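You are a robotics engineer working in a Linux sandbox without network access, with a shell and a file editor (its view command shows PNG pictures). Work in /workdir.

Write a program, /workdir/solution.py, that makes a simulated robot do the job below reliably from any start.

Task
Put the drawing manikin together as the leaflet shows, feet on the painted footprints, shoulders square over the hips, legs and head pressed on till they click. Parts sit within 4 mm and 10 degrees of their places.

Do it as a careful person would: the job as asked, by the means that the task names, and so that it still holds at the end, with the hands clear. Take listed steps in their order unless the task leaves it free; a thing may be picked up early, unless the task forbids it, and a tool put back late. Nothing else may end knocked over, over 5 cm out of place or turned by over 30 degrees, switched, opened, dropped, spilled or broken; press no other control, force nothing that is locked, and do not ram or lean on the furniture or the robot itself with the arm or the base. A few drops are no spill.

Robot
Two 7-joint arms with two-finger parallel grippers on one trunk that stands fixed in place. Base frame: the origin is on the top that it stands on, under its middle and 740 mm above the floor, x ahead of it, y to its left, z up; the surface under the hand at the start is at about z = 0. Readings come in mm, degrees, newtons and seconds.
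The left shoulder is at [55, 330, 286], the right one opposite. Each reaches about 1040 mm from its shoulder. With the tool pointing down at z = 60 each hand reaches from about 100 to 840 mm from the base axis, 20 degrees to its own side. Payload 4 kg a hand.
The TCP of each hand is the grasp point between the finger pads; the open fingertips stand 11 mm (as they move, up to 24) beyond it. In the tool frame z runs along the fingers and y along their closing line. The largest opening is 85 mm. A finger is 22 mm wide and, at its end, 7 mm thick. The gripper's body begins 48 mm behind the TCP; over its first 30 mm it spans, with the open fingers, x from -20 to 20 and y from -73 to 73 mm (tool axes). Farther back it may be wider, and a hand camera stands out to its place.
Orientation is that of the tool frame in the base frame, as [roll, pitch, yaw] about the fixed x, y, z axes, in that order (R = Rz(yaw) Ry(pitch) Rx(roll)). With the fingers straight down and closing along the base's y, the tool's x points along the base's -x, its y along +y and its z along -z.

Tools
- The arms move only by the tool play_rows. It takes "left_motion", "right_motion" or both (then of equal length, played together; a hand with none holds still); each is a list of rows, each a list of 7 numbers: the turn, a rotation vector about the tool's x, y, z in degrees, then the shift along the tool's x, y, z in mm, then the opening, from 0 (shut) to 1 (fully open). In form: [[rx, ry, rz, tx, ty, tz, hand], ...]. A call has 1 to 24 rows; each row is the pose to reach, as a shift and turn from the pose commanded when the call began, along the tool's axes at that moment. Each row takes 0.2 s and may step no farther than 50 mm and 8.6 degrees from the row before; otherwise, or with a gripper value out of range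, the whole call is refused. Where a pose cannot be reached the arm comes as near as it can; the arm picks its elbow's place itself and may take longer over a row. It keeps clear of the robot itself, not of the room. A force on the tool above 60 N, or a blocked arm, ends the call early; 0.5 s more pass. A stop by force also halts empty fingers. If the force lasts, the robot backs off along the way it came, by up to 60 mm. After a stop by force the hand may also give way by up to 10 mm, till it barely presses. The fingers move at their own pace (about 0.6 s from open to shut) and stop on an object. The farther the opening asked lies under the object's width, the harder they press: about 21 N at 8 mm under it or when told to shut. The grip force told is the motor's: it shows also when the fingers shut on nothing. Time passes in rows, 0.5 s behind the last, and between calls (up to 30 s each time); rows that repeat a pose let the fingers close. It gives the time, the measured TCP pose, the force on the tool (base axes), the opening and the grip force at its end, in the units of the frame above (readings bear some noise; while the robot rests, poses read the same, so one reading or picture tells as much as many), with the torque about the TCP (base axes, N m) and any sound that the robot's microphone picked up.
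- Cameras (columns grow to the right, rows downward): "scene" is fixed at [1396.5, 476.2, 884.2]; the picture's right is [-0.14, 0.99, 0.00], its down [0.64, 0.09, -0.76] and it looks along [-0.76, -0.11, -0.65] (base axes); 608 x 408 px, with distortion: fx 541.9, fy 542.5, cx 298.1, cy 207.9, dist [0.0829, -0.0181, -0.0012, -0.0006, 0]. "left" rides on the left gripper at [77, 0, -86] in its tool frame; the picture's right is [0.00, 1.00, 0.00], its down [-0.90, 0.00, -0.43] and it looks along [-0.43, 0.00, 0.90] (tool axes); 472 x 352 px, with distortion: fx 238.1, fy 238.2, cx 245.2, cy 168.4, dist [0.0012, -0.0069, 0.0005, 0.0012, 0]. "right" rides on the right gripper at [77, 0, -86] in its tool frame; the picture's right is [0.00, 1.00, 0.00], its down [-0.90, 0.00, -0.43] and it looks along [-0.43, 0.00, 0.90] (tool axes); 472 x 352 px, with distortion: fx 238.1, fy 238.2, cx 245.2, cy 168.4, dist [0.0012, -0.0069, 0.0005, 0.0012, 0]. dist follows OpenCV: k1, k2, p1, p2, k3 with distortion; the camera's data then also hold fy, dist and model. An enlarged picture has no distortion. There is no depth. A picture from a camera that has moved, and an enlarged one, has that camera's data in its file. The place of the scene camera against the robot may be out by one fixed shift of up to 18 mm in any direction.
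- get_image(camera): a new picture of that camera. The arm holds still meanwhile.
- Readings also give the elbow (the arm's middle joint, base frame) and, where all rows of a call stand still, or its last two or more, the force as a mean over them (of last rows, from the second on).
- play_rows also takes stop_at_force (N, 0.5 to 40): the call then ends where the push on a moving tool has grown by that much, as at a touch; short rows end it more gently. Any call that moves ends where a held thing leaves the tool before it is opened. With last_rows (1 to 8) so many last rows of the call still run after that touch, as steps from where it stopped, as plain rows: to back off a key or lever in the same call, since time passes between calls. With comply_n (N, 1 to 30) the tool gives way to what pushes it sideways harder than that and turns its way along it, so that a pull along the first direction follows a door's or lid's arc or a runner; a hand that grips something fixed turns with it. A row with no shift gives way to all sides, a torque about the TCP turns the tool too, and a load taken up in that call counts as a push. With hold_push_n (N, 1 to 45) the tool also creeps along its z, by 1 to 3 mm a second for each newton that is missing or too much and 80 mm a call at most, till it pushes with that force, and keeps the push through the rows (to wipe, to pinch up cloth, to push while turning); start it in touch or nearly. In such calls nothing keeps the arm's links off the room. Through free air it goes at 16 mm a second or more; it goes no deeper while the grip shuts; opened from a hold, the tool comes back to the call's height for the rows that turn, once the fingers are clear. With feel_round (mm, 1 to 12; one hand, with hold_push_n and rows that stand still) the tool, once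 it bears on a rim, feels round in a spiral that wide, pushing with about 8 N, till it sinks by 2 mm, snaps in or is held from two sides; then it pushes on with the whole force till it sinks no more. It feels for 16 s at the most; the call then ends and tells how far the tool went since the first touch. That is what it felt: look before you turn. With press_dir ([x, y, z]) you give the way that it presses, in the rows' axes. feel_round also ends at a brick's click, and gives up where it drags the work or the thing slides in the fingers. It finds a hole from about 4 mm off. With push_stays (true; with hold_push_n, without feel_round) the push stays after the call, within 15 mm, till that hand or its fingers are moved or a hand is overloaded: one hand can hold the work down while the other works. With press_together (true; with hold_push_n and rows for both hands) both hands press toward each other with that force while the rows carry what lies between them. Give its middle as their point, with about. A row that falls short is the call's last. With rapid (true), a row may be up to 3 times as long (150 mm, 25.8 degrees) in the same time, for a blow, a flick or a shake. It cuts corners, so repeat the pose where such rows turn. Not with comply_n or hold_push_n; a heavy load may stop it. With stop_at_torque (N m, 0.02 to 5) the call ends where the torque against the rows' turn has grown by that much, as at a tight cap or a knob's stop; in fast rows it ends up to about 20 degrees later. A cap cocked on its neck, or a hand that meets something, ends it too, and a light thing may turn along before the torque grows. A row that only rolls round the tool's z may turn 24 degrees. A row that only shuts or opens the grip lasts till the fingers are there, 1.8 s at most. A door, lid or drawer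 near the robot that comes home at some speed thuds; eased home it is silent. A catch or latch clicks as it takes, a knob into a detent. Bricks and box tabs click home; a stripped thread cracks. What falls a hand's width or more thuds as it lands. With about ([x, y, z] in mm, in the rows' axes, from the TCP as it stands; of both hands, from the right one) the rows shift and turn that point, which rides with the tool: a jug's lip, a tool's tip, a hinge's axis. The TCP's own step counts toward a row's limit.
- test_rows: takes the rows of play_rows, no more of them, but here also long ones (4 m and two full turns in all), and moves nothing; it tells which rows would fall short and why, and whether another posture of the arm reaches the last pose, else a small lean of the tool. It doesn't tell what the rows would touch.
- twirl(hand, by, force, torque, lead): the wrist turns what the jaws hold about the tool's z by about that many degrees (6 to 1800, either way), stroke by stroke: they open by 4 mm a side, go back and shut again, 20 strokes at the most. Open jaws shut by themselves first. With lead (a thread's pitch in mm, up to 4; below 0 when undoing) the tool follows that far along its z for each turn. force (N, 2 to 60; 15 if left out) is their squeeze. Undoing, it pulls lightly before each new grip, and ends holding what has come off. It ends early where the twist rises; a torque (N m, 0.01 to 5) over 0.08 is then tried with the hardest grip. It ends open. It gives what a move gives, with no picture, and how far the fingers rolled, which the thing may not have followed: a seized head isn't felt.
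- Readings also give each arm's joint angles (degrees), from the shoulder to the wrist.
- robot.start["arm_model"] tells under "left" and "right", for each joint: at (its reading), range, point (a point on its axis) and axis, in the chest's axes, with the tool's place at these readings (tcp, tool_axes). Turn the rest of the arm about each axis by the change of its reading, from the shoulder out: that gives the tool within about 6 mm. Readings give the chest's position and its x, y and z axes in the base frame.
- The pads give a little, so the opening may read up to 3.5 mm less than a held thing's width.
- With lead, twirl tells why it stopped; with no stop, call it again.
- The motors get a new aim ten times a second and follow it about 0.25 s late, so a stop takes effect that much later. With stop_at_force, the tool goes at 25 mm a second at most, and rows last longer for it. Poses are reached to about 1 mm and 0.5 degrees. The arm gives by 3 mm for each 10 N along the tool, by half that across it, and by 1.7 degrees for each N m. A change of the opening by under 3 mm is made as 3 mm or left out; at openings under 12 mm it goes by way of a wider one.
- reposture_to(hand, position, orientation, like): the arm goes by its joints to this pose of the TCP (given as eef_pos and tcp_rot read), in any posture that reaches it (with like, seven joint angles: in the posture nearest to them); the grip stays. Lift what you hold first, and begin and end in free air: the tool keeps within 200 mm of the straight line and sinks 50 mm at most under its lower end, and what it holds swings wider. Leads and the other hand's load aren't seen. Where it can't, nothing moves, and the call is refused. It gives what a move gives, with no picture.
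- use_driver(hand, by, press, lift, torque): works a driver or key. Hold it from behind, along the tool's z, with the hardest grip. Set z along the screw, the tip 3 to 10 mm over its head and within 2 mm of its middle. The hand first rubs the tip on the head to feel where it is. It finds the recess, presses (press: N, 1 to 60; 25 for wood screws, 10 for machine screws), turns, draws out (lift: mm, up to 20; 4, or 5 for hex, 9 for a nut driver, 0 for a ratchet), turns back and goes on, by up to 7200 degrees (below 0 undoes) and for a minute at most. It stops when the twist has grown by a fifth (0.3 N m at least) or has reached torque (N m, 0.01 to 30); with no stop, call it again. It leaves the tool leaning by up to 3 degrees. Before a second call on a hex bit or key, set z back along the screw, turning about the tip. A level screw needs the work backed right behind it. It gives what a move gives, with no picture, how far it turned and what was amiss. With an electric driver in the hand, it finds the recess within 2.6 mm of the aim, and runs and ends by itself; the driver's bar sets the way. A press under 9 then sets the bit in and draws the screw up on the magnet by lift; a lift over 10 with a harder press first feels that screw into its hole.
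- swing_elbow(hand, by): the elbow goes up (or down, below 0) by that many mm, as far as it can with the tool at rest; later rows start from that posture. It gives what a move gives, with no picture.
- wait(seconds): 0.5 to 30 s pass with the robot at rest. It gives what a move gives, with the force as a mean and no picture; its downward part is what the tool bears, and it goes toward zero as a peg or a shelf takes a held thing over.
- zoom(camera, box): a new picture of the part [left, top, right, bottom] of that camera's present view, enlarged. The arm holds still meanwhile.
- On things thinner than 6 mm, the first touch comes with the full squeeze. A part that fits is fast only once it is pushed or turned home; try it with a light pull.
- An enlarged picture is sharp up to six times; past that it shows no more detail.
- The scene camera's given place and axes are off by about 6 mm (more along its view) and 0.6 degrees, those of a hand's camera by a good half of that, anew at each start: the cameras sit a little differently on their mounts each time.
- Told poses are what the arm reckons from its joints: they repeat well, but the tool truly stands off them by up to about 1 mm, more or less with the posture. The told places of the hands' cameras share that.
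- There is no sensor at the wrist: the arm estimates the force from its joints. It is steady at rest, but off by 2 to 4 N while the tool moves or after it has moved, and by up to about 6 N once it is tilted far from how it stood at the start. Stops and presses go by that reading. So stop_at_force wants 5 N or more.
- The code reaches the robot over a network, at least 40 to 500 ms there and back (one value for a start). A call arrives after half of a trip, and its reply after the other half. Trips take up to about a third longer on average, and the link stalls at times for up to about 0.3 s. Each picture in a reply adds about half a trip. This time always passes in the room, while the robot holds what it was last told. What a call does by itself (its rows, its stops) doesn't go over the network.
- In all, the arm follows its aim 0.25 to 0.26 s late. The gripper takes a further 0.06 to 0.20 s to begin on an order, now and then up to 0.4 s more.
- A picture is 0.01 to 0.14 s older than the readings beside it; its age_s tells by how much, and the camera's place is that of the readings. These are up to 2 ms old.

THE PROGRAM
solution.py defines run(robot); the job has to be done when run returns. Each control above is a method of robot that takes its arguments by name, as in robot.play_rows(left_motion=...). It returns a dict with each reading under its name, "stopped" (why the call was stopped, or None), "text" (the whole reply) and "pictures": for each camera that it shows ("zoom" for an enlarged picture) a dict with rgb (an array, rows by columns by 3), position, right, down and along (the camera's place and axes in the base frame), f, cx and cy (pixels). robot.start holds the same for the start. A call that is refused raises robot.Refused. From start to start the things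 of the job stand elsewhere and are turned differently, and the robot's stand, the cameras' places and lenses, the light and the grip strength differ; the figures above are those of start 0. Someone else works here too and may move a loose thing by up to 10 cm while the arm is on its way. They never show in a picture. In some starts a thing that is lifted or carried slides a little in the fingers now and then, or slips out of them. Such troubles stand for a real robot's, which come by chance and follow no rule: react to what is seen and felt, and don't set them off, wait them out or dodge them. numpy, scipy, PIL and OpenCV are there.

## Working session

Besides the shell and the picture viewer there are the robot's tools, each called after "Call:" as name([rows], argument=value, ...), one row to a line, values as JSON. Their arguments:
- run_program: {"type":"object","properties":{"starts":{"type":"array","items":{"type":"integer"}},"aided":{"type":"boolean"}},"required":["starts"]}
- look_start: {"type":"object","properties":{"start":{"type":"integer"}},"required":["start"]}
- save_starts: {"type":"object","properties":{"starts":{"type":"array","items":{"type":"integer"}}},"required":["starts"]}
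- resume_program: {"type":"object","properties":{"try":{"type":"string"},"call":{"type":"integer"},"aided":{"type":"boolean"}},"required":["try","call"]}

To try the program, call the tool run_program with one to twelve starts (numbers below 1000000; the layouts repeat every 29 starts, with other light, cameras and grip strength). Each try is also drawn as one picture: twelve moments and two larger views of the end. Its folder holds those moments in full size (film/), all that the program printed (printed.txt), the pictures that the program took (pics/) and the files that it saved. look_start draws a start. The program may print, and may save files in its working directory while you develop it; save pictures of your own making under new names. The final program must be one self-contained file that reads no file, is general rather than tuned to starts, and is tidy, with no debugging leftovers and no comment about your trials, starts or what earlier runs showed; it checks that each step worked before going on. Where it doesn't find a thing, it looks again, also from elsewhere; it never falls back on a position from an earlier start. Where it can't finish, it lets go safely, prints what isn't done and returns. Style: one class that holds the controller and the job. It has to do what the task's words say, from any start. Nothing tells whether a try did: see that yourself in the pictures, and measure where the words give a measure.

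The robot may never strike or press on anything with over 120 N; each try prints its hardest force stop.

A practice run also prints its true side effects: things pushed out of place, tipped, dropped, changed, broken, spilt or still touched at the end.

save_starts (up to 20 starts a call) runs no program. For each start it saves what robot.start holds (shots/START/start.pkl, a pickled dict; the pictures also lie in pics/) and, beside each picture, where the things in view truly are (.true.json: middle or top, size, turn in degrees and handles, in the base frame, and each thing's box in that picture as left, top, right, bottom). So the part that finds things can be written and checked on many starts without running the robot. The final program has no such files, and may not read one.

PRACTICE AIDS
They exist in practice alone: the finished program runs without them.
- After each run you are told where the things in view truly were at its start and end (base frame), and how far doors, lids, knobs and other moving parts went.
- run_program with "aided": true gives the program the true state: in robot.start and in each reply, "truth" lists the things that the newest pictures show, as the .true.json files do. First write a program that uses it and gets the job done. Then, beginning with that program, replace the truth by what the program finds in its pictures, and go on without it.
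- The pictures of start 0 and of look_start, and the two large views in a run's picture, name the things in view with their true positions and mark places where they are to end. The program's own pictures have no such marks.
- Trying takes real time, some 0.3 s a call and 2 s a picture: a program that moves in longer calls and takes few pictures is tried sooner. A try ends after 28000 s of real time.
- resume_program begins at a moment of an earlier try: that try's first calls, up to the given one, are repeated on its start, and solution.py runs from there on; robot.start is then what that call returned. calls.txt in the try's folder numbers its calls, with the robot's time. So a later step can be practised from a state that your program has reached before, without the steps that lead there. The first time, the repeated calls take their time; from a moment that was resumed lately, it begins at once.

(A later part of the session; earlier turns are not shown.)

```bash
cd /workdir; cat solution.py dev/exp.py dev/fake.py dev/vis.py dev/show.py; cat /tmp/f.py /tmp/sum.sh
```

```text
import sys; sys.path.insert(0,'/workdir/dev')
from exp import *
def run(robot):
    b=X(robot);b.from_truth();sx=-1 if b.near=='left' else 1
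    try:
        def survey(h,x,dist):
            P=apply(b.board,(x,-20,10))
            if not b.face(h,P,dist): print('NO FACE');return
            v=b.look(h)
            if h not in b.grey:
                g=np.stack(np.meshgrid(np.arange(-330,331,15),np.arange(-110,111,15),[10]),-1).reshape(-1,3);g=apply(b.board,g);g=g[in_sight(v,g)]
                b.grey[h]=np.median(tints(sample(v.image,project(v,g)[0][None])[0]),0)
                print('calib',b.calibrate(h),(b.mount[h]-CAMERA_MOUNT)[:3,3],b.grey[h]*100)
            for t in b.loose+b.figure:
                c=apply(t.place,SHAPES[t.kind].points.mean(0))
                if t.kind not in('leaflet','arm') and in_sight(v,c[None])[0] and np.linalg.norm(c-P)<270: b.look(h,apply(t.place,SHAPES[t.kind].points),25)
        survey(b.far,sx*230,400)
        print('park',b.travel(b.far,down((400,330*sx,330),180)))
        survey(b.near,0,400);survey(b.near,-sx*230,400)
        for kind in 'leg leg hips ball chest arm arm neck head'.split():
            t0=time.time();opts=[(b.choose_grip(t,b.seat_goals(kind),b.near),t) for t in b.loose if t.kind==kind]
            opts=[o for o in opts if o[0]]
            g,t=min(opts,key=lambda o:o[0].cost)
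            print('=====',kind,'cost',round(g.cost),'width',g.width,'tool',g.tool[:3,3],g.tool[:3,2],round(time.time()-t0,1))
            b.pick(t,g);b.seat()
        b.travel(b.near,b.lifted(b.near,b.tool(b.near),380))
    finally: b.save()
"""truth-aided development subclass with logging"""
import pickle,time,glob,sys,traceback
for f in sorted(glob.glob('/workdir/src/*.py')): 
    pass
SRC=''.join(open(f).read() for f in sorted(glob.glob('/workdir/src/*.py')))
open('/tmp/built_%d.py'%__import__('os').getpid(),'w').write(SRC)
exec(compile(SRC,'/tmp/built_%d.py'%__import__('os').getpid(),'exec'))
np.set_printoptions(precision=1,suppress=True,linewidth=170)
def down(p,yaw,tilt=0): return pose(p)@turn('z',yaw)@turn('y',tilt)@turn('x',180)
def kind_of(t): return t['name'].split()[-1]
def true_pose(t):
    k=kind_of(t);P=pose([*t['centre'][:2],t['foot_top_z'][0]])@turn('z',t['yaw'])
    if k=='leg': P=P@shift(0,9.9,0)
    if k=='arm': P=pose([*t['centre'][:2],135.3])@turn('z',t['yaw'])@shift(-11.4,0,0)@turn('y',3)
    if k=='leaflet': P=P@shift(0,-96.5,0)
    return P
class Logged(ManikinBuilder):
    quiet=False
    def __init__(s,robot):
        super().__init__(robot);s.log=[];s.t0=time.time()
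    def call(s,name,**k):
        r=super().call(name,**k)
        if name=='zoom': s.pic=dict(r['pictures']['zoom']);s.pic['truth']=r.get('truth');return r
        h=k.get('hand') or ('left' if 'left_motion' in k else 'right')
        if 'clock' in r and not s.quiet:
            opt={a:b for a,b in k.items() if not a.endswith('motion') and a not in('hand','position','orientation','like','press_dir')}
            print(f"{r['clock']:6.1f}",name[:4],h[0],len(k.get(h+'_motion',[])),opt or '',s.tool(h)[:3,3],'q',np.round(s.joints(h)).astype(int),'F',s.force(h),'w',s.width(h),r.get(h+'_gripper_force'),[l for l in r['text'].split('\n') if not l.startswith(('left_','right_','chest','clock')) and 'joints allow' not in l] or '')
        return r
    def look(s,hand,*a,**k):
        v=super().look(hand,*a,**k);p=s.pic
        p.update(tag=sys._getframe(1).f_code.co_name,hand=hand,tool={h:s.tool(h) for h in HANDS},width={h:s.width(h) for h in HANDS},mount=s.mount[hand],grey=s.grey.get(hand),board=s.board,
                 things=[(t.kind,t.place.copy(),w) for w,l in(('loose',s.loose),('figure',s.figure),('held',[s.held] if s.held else [])) for t in l],clock=s.readings['clock'])
        s.log.append(p);return v
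    def measure(s,views,things,pivot,doubt,*a,**k):
        m,share=super().measure(views,things,pivot,doubt,*a,**k);d=inverse(pivot)@m@pivot
        if not s.quiet: print('       fit',sys._getframe(1).f_code.co_name,len(s.log)-1,[t.kind for t in things],d[:3,3],Rotation.from_matrix(d[:3,:3]).as_rotvec(degrees=True),round(share,2))
        return m,share
    def save(s): pickle.dump(s.log,open('log.pkl','wb'))
class X(Logged):
    def from_truth(s):
        T=s.robot.start['truth'];b=[t for t in T if kind_of(t)=='board'][0];s.board=pose([*b['centre'][:2],0])@turn('z',b['yaw'])
        s.loose=[SimpleNamespace(kind=kind_of(t),place=true_pose(t)) for t in T if kind_of(t) not in('board','plinth')]
        s.loose.append(SimpleNamespace(kind='rack',place=s.board@shift(250,80,10)))
        s.figure=[SimpleNamespace(kind='plinth',place=s.board@shift(0,30,10))]
        s.near,s.far=HANDS if s.board[1,3]>0 else HANDS[::-1]
"""stand-in for the robot: kinematics, painted pictures, crude grasping"""
import pickle,json,os
from exp import *
COL={'light':(200,150,98),'dark':(110,80,58),'steel':(150,152,158),'black':(35,35,38),'white':(235,235,235),'hole':(25,18,12)}
def load_truth(k):
    T={}
    for c in['scene','left','right']:
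        for t in json.load(open(f'/workdir/shots/{k}/pics/000_{c}.true.json'))['things']: T[(t['name'],tuple(t['centre']))]=t
    return list(T.values())
class Fake:
    class Refused(Exception): pass
    def __init__(s,k):
        s.start=pickle.load(open(f'/workdir/shots/{k}/start.pkl','rb'));T=s.start['truth']=load_truth(k)
        s.r={k:v for k,v in s.start.items() if k not in('pictures','truth','arm_model')}
        chest=pose(s.start['chest position'],np.array(s.start['chest axes']).T);s.arms={h:read_arm(s.start['arm_model'][h],chest) for h in HANDS}
        b=[t for t in T if kind_of(t)=='board'][0];s.board=pose([*b['centre'][:2],0])@turn('z',b['yaw'])
        s.things=[SimpleNamespace(kind=kind_of(t),place=true_pose(t)) for t in T if kind_of(t) not in('board','plinth')]
        s.things+=[SimpleNamespace(kind='rack',place=s.board@shift(250,80,10)),SimpleNamespace(kind='plinth',place=s.board@shift(0,30,10))]
        s.held=None;s.r['clock']=0.;s.repost=0
        for h in HANDS: s.put(h,np.array(s.r[h+'_joint angles'],float),0)
    def T(s,h): return forward(s.arms[h],np.array([s.r[h+'_joint angles']],float))[2][0]
    def put(s,h,q,dt):
        s.r[h+'_joint angles']=q;T=s.T(h);s.r[h+'_eef_pos']=T[:3,3];s.r[h+'_tcp_rot']=Rotation.from_matrix(T[:3,:3]).as_euler('xyz',degrees=True)
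        if s.held and s.held[0]==h: s.held[1].place=T@s.held[2]
        s.r['clock']=round(s.r['clock']+dt,1);s.r['text']='';return dict(s.r)
    def play_rows(s,**k):
        h='left' if 'left_motion' in k else 'right';q=np.array(s.r[h+'_joint angles'],float)[None];T=forward(s.arms[h],q)[2][0];rows=k[h+'_motion'];prev=np.eye(4)
        assert 1<=len(rows)<=24
        for r in rows:
            D=pose(r[3:6],Rotation.from_rotvec(r[:3],degrees=True).as_matrix());d,a=apart(D,prev);assert d<=50 and a<=8.6,(d,a);prev=D
            q=approach(s.arms[h],q,T@D)[0]
        w=rows[-1][6]*85
        if s.held and s.held[0]==h:
            if w>s.r[h+'_grip_width']+1: s.release();s.r[h+'_grip_width']=w
        else:
            if w==0:
                for t in s.things:
                    if t.kind not in PARTS: continue
                    H=inverse(T)@t.place;P=apply(H,surface(t.kind));tip=fingertip(25);P=P[(np.abs(P[:,0])<11)&(P[:,2]<tip)&(P[:,2]>tip-38)&(np.abs(P[:,1])<s.r[h+'_grip_width']/2)]
                    if len(P): w=np.ptp(P[:,1])-.7;s.held=(h,t,shift(y=-(P[:,1].max()+P[:,1].min())/2)@H);break
            s.r[h+'_grip_width']=w
        return s.put(h,q[0],.2*len(rows)+.8)
    def release(s): s.held=None
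    def reposture_to(s,hand,like,**k):
        s.repost+=1;return s.put(hand,np.array(like),1+np.abs(np.array(like)-s.r[hand+'_joint angles']).max()/17)
    def zoom(s,camera,box):
        p=s.start['pictures'][camera];z=min(472/(box[2]-box[0]),351/(box[3]-box[1]),20);c=np.array([box[0]+box[2],box[1]+box[3]])/2
        C=s.T(camera)@CAMERA_MOUNT if camera!='scene' else pose(p['position'],np.c_[p['right'],p['down'],p['along']])
        pic=dict(f=p['f']*z,cx=236+(p['cx']-c[0])*z,cy=175+(p['cy']-c[1])*z,position=C[:3,3],right=C[:3,0],down=C[:3,1],along=C[:3,2])
        v=SimpleNamespace(camera=C,f=pic['f'],centre=np.array([pic['cx'],pic['cy']]));im=np.empty((702,944,3),np.uint8);im[:]=(178,162,138)
        def paint(P,col):
            if ((P-C[:3,3])@C[:3,2]).max()<15: return
            u=np.clip(project(v,P)[0]*2+.5,-1e5,1e5);cv2.fillConvexPoly(im,np.round(cv2.convexHull(u.astype(np.float32))*8).astype(np.int32),col,cv2.LINE_8,3)
        for x in range(-380,380,76):
            for y in(-150,-50,50):
                P=apply(s.board,np.vstack([rectangle(z,38,50,at=(x+38,y+50)) for z in(0,10)]))
                if ((P-C[:3,3])@C[:3,2]).min()>10: paint(P,(128,128,128))
        items=[(SHAPES[t.kind],t.place) for t in s.things]+[(f(s.r[h+'_grip_width']),s.T(h)) for h in HANDS for f in(finger_pads,finger_links)]
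        todo=[]
        for body,place in items:
            ds=[]
            for i,pc in enumerate(body.pieces):
                P=apply(place,pc.points);ds.append(np.linalg.norm(P.mean(0)-C[:3,3])+(200 if len(P)==8 and pc.tone=='white' else 0))
                if ((P-C[:3,3])@C[:3,2]).min()>10: todo.append((ds[-1],P,tuple(int(a*(1-.07*(i%3))) for a in COL[pc.tone])))
            for m in [m for m in body.marks if m.tone!='crease']:
                P=apply(place,m.points)
                if unit(C[:3,3]-P[0])@unit(place[:3,:3]@m.lift)>.1 and ((P-C[:3,3])@C[:3,2]).min()>10: todo.append((ds[0]-.01,P,COL[m.tone]))
        for _,P,col in sorted(todo,key=lambda a:-a[0]): paint(P,col)
        pic['rgb']=cv2.resize(im,(472,351),interpolation=cv2.INTER_AREA);s.r['clock']=round(s.r['clock']+.3,1)
        return {'pictures':{'zoom':pic}}
_S={}
def surface(kind):
    if kind not in _S:
        rng=np.random.default_rng(0);out=[]
        for p in SHAPES[kind].pieces:
            F=p.points[ConvexHull(p.points).simplices];w=rng.dirichlet((1,1,1),(len(F),12));out.append((w@F).reshape(-1,3))
        _S[kind]=np.vstack(out)
    return _S[kind]
import pickle,time,sys
for f in ('10_head','15_shapes','17_parts','20_vision','25_detect'): exec(compile(open(f'/workdir/src/{f}.py').read(),f,'exec'))
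from show import sheet
from scipy.optimize import least_squares
np.set_printoptions(precision=2,suppress=True,linewidth=170)
def told(p): return pose(p['position'],Rotation.from_matrix(np.c_[p['right'],p['down'],p['along']]).as_matrix())
def draw(view,items,gamma=.7,s=1,tag=''):
    im=(255*(view.image/255)**gamma).astype(np.uint8);im=cv2.resize(im,None,fx=s,fy=s,interpolation=cv2.INTER_CUBIC)
    for body,place in items:
        l=outline(view,body,place,.7)
        for u in l.pixels: cv2.circle(im,tuple(np.round(((u+.5)*s-.5)*8).astype(int)),6,(0,0,255),-1,cv2.LINE_8,3)
    cv2.putText(im,str(tag),(3,14),0,.5,(255,0,255),1);return im
def sdist(poly,u,n):
    """distance from u along n to the closed polyline (nearest crossing)"""
    a=poly;b=np.roll(poly,-1,0);d=b-a;L=np.maximum((d*d).sum(1),1e-9)
    t=np.clip(((u[:,None]-a)*d).sum(2)/L,0,1);v=u[:,None]-(a+t[...,None]*d);k=(v*v).sum(2).argmin(1);v=v[np.arange(len(u)),k]
    return np.linalg.norm(v,axis=1)*np.sign((v*n).sum(1))
def bundle(build,x0,sig,reaches=(3,2,1.2,.8,.5,.5),verbose=True):
    """build(x)->list of (view,body,place); x0,sig dicts of arrays. Fits everything."""
    keys=list(x0);sz=[np.size(x0[k]) for k in keys];cat=lambda d:np.concatenate([np.broadcast_to(np.asarray(d[k],float),np.shape(x0[k])).ravel() for k in keys])
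    un=lambda v:{k:a.reshape(np.shape(x0[k])) if np.ndim(x0[k]) else float(a[0]) for k,a in zip(keys,np.split(v,np.cumsum(sz)[:-1]))}
    v0=cat(x0);S=cat(sig);v=v0.copy()
    for reach in reaches:
        obs=[]
        for view,body,place in build(un(v)):
            l=outline(view,body,place,max(.7,reach/2))
            if len(l.points)<3: obs.append(None);continue
            m,c=find_edges(view,l,reach);o=m*l.scale;bl=np.hypot(.12,.5/l.scale)
            w=np.sqrt(c/(1+(m/np.maximum(bl,reach/3))**2)**2)/bl/l.scale
            obs.append((l.pixels+o[:,None]*l.normals,l.normals,l.owners,w,m[c>.1]))
        def res(v):
            R=[(v-v0)/S]
            for ob,(view,body,place) in zip(obs,build(un(v))):
                if ob is None: continue
                u,n,own,w,_=ob;r=np.zeros(len(u))
                for k in np.unique(own):
                    if k<len(body.pieces): P=project(view,apply(place,body.pieces[k].points))[0];P=P[cv2.convexHull(P.astype(np.float32),returnPoints=False)[:,0]]
                    else: P=project(view,apply(place,body.marks[k-len(body.pieces)].points))[0]
                    r[own==k]=sdist(P,u[own==k],n[own==k])
                R.append(r*w)
            return np.concatenate(R)
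        r=res(v);J=np.array([(res(v+np.eye(len(v))[i]*min(S[i]*.05,.02))-r)/min(S[i]*.05,.02) for i in range(len(v))]).T
        H=J.T@J;v=v-np.linalg.solve(H,J.T@r)
    if verbose:
        print('median miss per view',np.array([np.median(np.abs(o[4])) if o and len(o[4]) else -1 for o in obs]))
        sd=un(np.sqrt(np.diag(np.linalg.inv(H))))
        for k,a in un(v).items(): print(k,np.round(a,2).tolist(),'  +-',np.round(np.max(sd[k]),2))
    return un(v)
def mot(a): return pose(a[:3],Rotation.from_rotvec(a[3:],degrees=True).as_matrix())
M0=pose((77,0,-86),Rotation.from_matrix(np.array([[0,1,0],[-.9026,0,-.4305],[-.4305,0,.9026]]).T).as_matrix())
L8=pickle.load(open('/workdir/runs/008_start6/log.pkl','rb'));L9=pickle.load(open('/workdir/runs/009_start18/log.pkl','rb'))
M8=mot([-2.97,3.15,-5.0,.04,.16,.11])
def slab(tone,ring,y0,y1):
    """ring given in (x,z) as columns 0,1, extruded along y"""
    return solid(tone,*(np.c_[ring[:,0],np.full(len(ring),y),ring[:,1]] for y in (y0,y1)))
def fingers(w,tip=None,a=11,t=7.5,c=5,L=38,b=7,bt=14.5,bz=7):
    tip=fingertip(w) if tip is None else tip;P=[]
    for s in(-1,1):
        r=rectangle(0,a,L/2,c,(0,tip-L/2));r=np.vstack([r[:16,:2],[[-a,tip-L],[a,tip-L]]])
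        P.append(slab('black',r,s*w/2,s*(w/2+t)))
    for s in(-1,1):
        P.append(solid('black',rectangle(tip-bz,b,(bt-t-2)/2,0,(0,s*(w/2+(bt+t-2)/2))),rectangle(tip-bz-5,b,(bt-t)/2,0,(0,s*(w/2+(bt+t)/2))),rectangle(tip-L,b,(bt-t)/2,0,(0,s*(w/2+(bt+t)/2)))))
        P.append(solid('black',rectangle(tip-34,15,11,0,(0,s*(w/2+13))),rectangle(tip-42,20,15,0,(0,s*(w/2+15))),rectangle(-62,20,31,0,(0,s*38))))
    return form(P)
def hand_hiders(T,w): return [(finger_pads(w),T,.8),(finger_links(w),T,1.)]
def lview(p,M,D=(0,0,0)):
    if '_v' not in p: p['_v']=read_view(p,None);p['_v'].hiders=sum((hand_hiders(p['tool'][h],p['width'][h]) for h in HANDS),[])
    v=p['_v'];v.camera=shift(*D)@p['tool'][p['hand']]@M0@M;return v
ML8=mot([3.2,.95,-2.05,.24,.01,.3]);ML9=mot([.05,.38,-2.87,0,.31,.1])
def study(shape,x0,sig,items,show=None,cols=4,scale=1,reaches=(3,2.5,2,1.5,1.2,.8,.5,.5)):
    """items: (picture, mount, part pose in base, group)"""
    G=max(i[3] for i in items)+1
    x0=dict(x0,G=np.zeros((G,6)));sig=dict(sig,G=sig.get('G',[1.5,1.5,1.5,1,1,2]))
    def build(x):
        b=shape(x);return [(lview(p,M),b,P@mot(x['G'][g])) for p,M,P,g in items]
    x=bundle(build,x0,sig,reaches)
    sheet([draw(v,[(b,P)],.6) for v,b,P in build(x)],cols,scale=scale);return x
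def held(p,depth,spin=0): return p['tool']['right']@shift(0,0,depth)@turn('x',180)@turn('z',spin)
import json,os
def truth(k):
    T={}
    for c in['scene','left','right']:
        for t in json.load(open(f'/workdir/shots/{k}/pics/000_{c}.true.json'))['things']: T[(t['name'],tuple(t['centre']))]=t
    return list(T.values())
def start(k): return pickle.load(open(f'/workdir/shots/{k}/start.pkl','rb'))
def board_of(T):
    b=[t for t in T if 'board' in t['name']][0];return pose([*b['centre'][:2],0])@turn('z',b['yaw'])
KS=sorted(map(int,os.listdir('/workdir/shots')))
def kind_of(t): return t['name'].split()[-1]
def true_pose(t):
    """only right for upright things"""
    k=kind_of(t);P=pose([*t['centre'][:2],t['foot_top_z'][0]])@turn('z',t['yaw'])
    if k=='leg': P=P@shift(0,9.9,0)
    if k=='arm': P=pose([*t['centre'][:2],135.3])@turn('z',t['yaw'])@shift(-11,0,0)@turn('y',3)
    return P
def mask_of(view,body,place,tones=None):
    m=np.zeros(view.image.shape[:2],np.uint8)
    for p in body.pieces:
        if tones and p.tone not in tones: continue
        u=project(view,apply(place,p.points))[0]
        if np.abs(u).max()<5000: cv2.fillConvexPoly(m,np.round(cv2.convexHull(u.astype(np.float32))*8).astype(np.int32),1,cv2.LINE_8,3)
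    return m
def finger_mount(p,w):
    v=read_view(p,M0);v.hiders=[];P=fit([v],finger_pads(w),np.eye(4),M0,(4,4,4,.01,.01,.01),(8,6,5,4,3,2,1.2,.8,.5));return inverse(P)@M0
def logs(name): return pickle.load(open(f'/workdir/runs/{name}/log.pkl','rb'))
def rview(p,skip=()):
    v=read_view(p,squared(p['tool'][p['hand']]@p['mount']));v.hiders=sum((hand_hiders(p['tool'][h],p['width'][h]) for h in HANDS),[])
    v.hiders+=[(SHAPES[k],P,1.5) for i,(k,P,w) in enumerate(p['things']) if i not in skip];return v
def samples(L,kind,tags=('pick','seat','insert')):
    out=[]
    for n,p in enumerate(L):
        if p['tag'] not in tags: continue
        for i,(k,P,w) in enumerate(p['things']):
            if k!=kind: continue
            v=rview(p,[i]);l=outline(v,SHAPES[k],P);u=project(v,apply(P,SHAPES[k].points))[0]
            if len(l.points)>60 and in_frame(v,u).mean()>.7 and np.median(l.scale)>2.2: out.append((n,v,P,w))
    return out
def refit(shape,x0,sig,S,cols=6,scale=.62,reaches=(2.5,2,1.5,1.2,.8,.6,.5,.5)):
    """S: (tag,view,pose,where); every view has its own pose, loosely tied to the logged one"""
    G=np.zeros((len(S),6));sg=np.array([[1.5,1.5,.7,.3,.3,2] if s[3]!='held' else [1.5,1.5,.7,1.5,1.5,2] for s in S])
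    def build(x):
        b=shape(x);return [(v,b,P@mot(g)) for (n,v,P,w),g in zip(S,x['G'])]
    x=bundle(build,dict(x0,G=G),dict(sig,G=sg),reaches,verbose=False)
    for k in x0: print(k,np.round(x[k],2).tolist())
    print('dz',x['G'][:,2].round(1),[round(agreement([v],b,P)[0],2) for v,b,P in build(x)])
    sheet([draw(v,[(b,P)],.7,tag=s[0]) for s,(v,b,P) in zip(S,build(x))][:18],cols,scale=scale);return x
import sys,pickle,numpy as np,cv2
def sheet(ims,cols,path='/tmp/a.png',scale=1):
    h=max(i.shape[0] for i in ims);w=max(i.shape[1] for i in ims);rows=(len(ims)+cols-1)//cols
    W=np.zeros((h*rows,w*cols,3),np.uint8)
    for k,i in enumerate(ims): W[(k//cols)*h:(k//cols)*h+i.shape[0],(k%cols)*w:(k%cols)*w+i.shape[1]]=i
    if scale!=1: W=cv2.resize(W,None,fx=scale,fy=scale,interpolation=cv2.INTER_AREA if scale<1 else cv2.INTER_CUBIC)
    cv2.imwrite(path,W[...,::-1])
if __name__=='__main__':
    L=pickle.load(open(sys.argv[1],'rb'));idx=eval(sys.argv[2]) if len(sys.argv)>2 and sys.argv[2]!='-' else range(len(L))
    ims=[]
    for i in idx:
        im=L[i]['rgb'].copy();cv2.putText(im,f"{i} {L[i].get('tag','')}",(3,14),0,.5,(255,0,255),1);ims.append(im)
    sheet(ims,int(sys.argv[3]) if len(sys.argv)>3 else 3,scale=float(sys.argv[4]) if len(sys.argv)>4 else 1)
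import sys;sys.path.insert(0,'/workdir/dev');sys.path.insert(0,'/workdir')
import os;os.chdir('/tmp')
from fake import *;import solution
solution.run(Fake(int(sys.argv[1])))
k=$1; python3 /tmp/f.py $k > /tmp/o$k 2>&1; echo $k repo $(grep -c repo /tmp/o$k) seated $(grep -c seated /tmp/o$k) $(grep -E "play|repo" /tmp/o$k | tail -1 | cut -c1-7) $(grep -E "Error" /tmp/o$k | tail -1 | cut -c1-80)
```

```bash
cd /workdir; grep -hE "seated|short|snap|Error" runs/012_start18/printed.txt runs/012_start0/printed.txt | cut -c1-200; grep -nE "repo|block|stopp" runs/012_start5/printed.txt | cut -c1-260 | head -30
```

```text
short 1.422871321448035
  51.7 play r 10 {'hold_push_n': 22} [ 439.1 -358.6  149.4] q [-143  -35 -116  112  -37   57 -104] F [-3.3  4.7 22.2] w 22.4 28.8 ['heard: snap']
short after press 0.028900642011102207
seated leg [-0.  -0.1  1. ] [-0.1  0.2 -0.2] 0.8087822515968622
short 3.5069993856520583
 115.4 play r 10 {'hold_push_n': 22} [ 419.7 -336.3  150.2] q [126 -52  91 118  56  74  47] F [-1.9 -1.8 21.1] w 22.4 28.5 ['heard: snap']
short after press 1.113763659167084
seated leg [ 0.1 -0.   1.6] [-0.  -0.3  0.7] 0.6278228810637877
short -0.5149921020492059
seated hips [-0.3  0.2 -0.6] [-0.1 -0.5  0.1] 0.6750902527075813
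short 0.3307318046913963
seated ball [-0.1  0.1  0.5] [ 0.1 -0.  -0.8] 0.808
short -0.7855638590804404
seated chest [ 0.2  0.  -1.2] [-0.2  0.2  0.2] 0.8324324324324325
short 0.4125042826325398
seated arm [ 0.   0.3 -0.9] [ 0.1  0.1 -0.4] 0.9466666666666667
short -0.1495422283318817
seated arm [ 0.1 -0.1 -1.7] [ 0.4  0.  -0.2] 0.628693475061058
short 0.5053701186157582
seated neck [-0.1 -0.1  0.4] [ 0.4 -0.3  0.2] 0.7
short 6.284866919805836
 382.1 play r 10 {'hold_push_n': 22} [ 431.2 -349.5  298.4] q [-129  -36  -85   96  -36   88  -29] F [-0.8  0.4 22.7] w 26.9 29.3 ['heard: snap']
short after press 0.48472964077598135
seated head [0.1 0.1 0.6] [-0.6 -0.  -1. ] 0.7571428571428571
short 1.1922053411500144
  68.3 play l 10 {'hold_push_n': 22} [420.7 337.1 138.6] q [-140  -33 -117  116  -37   54   96] F [-2.7 -1.4 16.7] w 22.0 21.1 ['heard: snap']
short after press -10.604621664884377
seated leg [-0.1 -0.   1. ] [ 0.1 -0.2  0.3] 0.8134628883331972
short 2.3387658071587083
 121.4 play l 10 {'hold_push_n': 22} [439.6 357.7 142.8] q [-150  -30 -127  112  -31   52  143] F [-3.2 -1.6 17.8] w 22.0 20.9 ['heard: snap']
short after press -6.457806762379363
seated leg [0.2 0.  1.1] [-0.1  0.   0.2] 0.8263963353277484
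short 0.29718250619603737
seated hips [ 0.1 -0.3  0.3] [0.1 0.4 0. ] 0.8533834586466166
short 0.21402846052217228
seated ball [ 0.1 -0.2 -0.1] [ 0.3  0.  -1.7] 0.872
    raise RuntimeError(f"can't tell how the {thing.kind} sits in the fingers")
RuntimeError: can't tell how the chest sits in the fingers
3:   9.4 repo l 0  [399.5 330.4 329.4] q [111 -28  82  99  27  86 148] F [-1.4 -1.  -0.8] w 85.1 0.1 
18:  37.3 repo r 0  [ 425.  -406.   279.2] q [110 -37  88 101  37  83 122] F [ 0.1 -0.2 -1.6] w 22.6 24.7 
26:  45.9 play r 9 {'stop_at_force': 7} [ 439.2 -357.4  150.8] q [125 -44 103 114  48  65 106] F [-0.8 -0.5 -1.2] w 22.6 24.8 ["stopped in row 9 (right hand): the force on the tool changed by as much as was asked; the commanded pose now lies on the row's line,
45:  84.3 repo r 0  [ 367.1 -340.8  309.6] q [ 108  -38   69  107   35   89 -120] F [-0.2  0.5 -2.1] w 22.6 25.2 
53:  92.8 play r 9 {'stop_at_force': 7} [ 418.1 -339.   151.3] q [ 125  -48   95  118   53   69 -129] F [-1.2  1.5 -0.7] w 22.6 24.6 ["stopped in row 9 (right hand): the force on the tool changed by as much as was asked; the commanded pose now lies on the row'
88: 135.3 repo r 0  [ 451.5 -573.5  309.6] q [107 -34 112  81  31  86 -44] F [-0.1  2.2 -0.2] w 41.1 0.2 
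99: 153.2 play r 3  [ 436.7 -343.9  260.4] q [ 130  -20  121  102   18   69 -104] F [-1.3  0.4  0.7] w 27.4 25.1 ['the right upper arm leant on something, up to 82 N', 'hardest press of base, trunk or arm so far: 79 N', 'stops so far: 1', 'stopped in row 3 (ri
100: 157.2 play r 2  [ 432.8 -339.5  253.9] q [ 130  -20  120  104   17   68 -104] F [-0.5 -0.8 -0.3] w 27.4 25.1 ['the right upper arm leant on something, up to 97 N', 'hardest press of base, trunk or arm so far: 97 N', 'stops so far: 2', 'stopped in row 2 (r
101: 161.0 play r 2  [ 432.8 -337.8  257.2] q [ 129  -20  120  103   17   68 -104] F [ 2.1 -0.4 -2.5] w 27.4 25.3 ['the right upper arm leant on something, up to 106 N', 'hardest press of base, trunk or arm so far: 106 N', 'stops so far: 3', 'stopped in row 2 
102: 163.0 play r 2  [ 431.7 -336.7  255.5] q [ 129  -20  119  104   17   68 -104] F [-1.7 -0.3  0.6] w 27.4 24.4 ['the right upper arm leant on something, up to 73 N', 'hardest press of base, trunk or arm so far: 106 N', 'stops so far: 4', 'stopped in row 2 (
```

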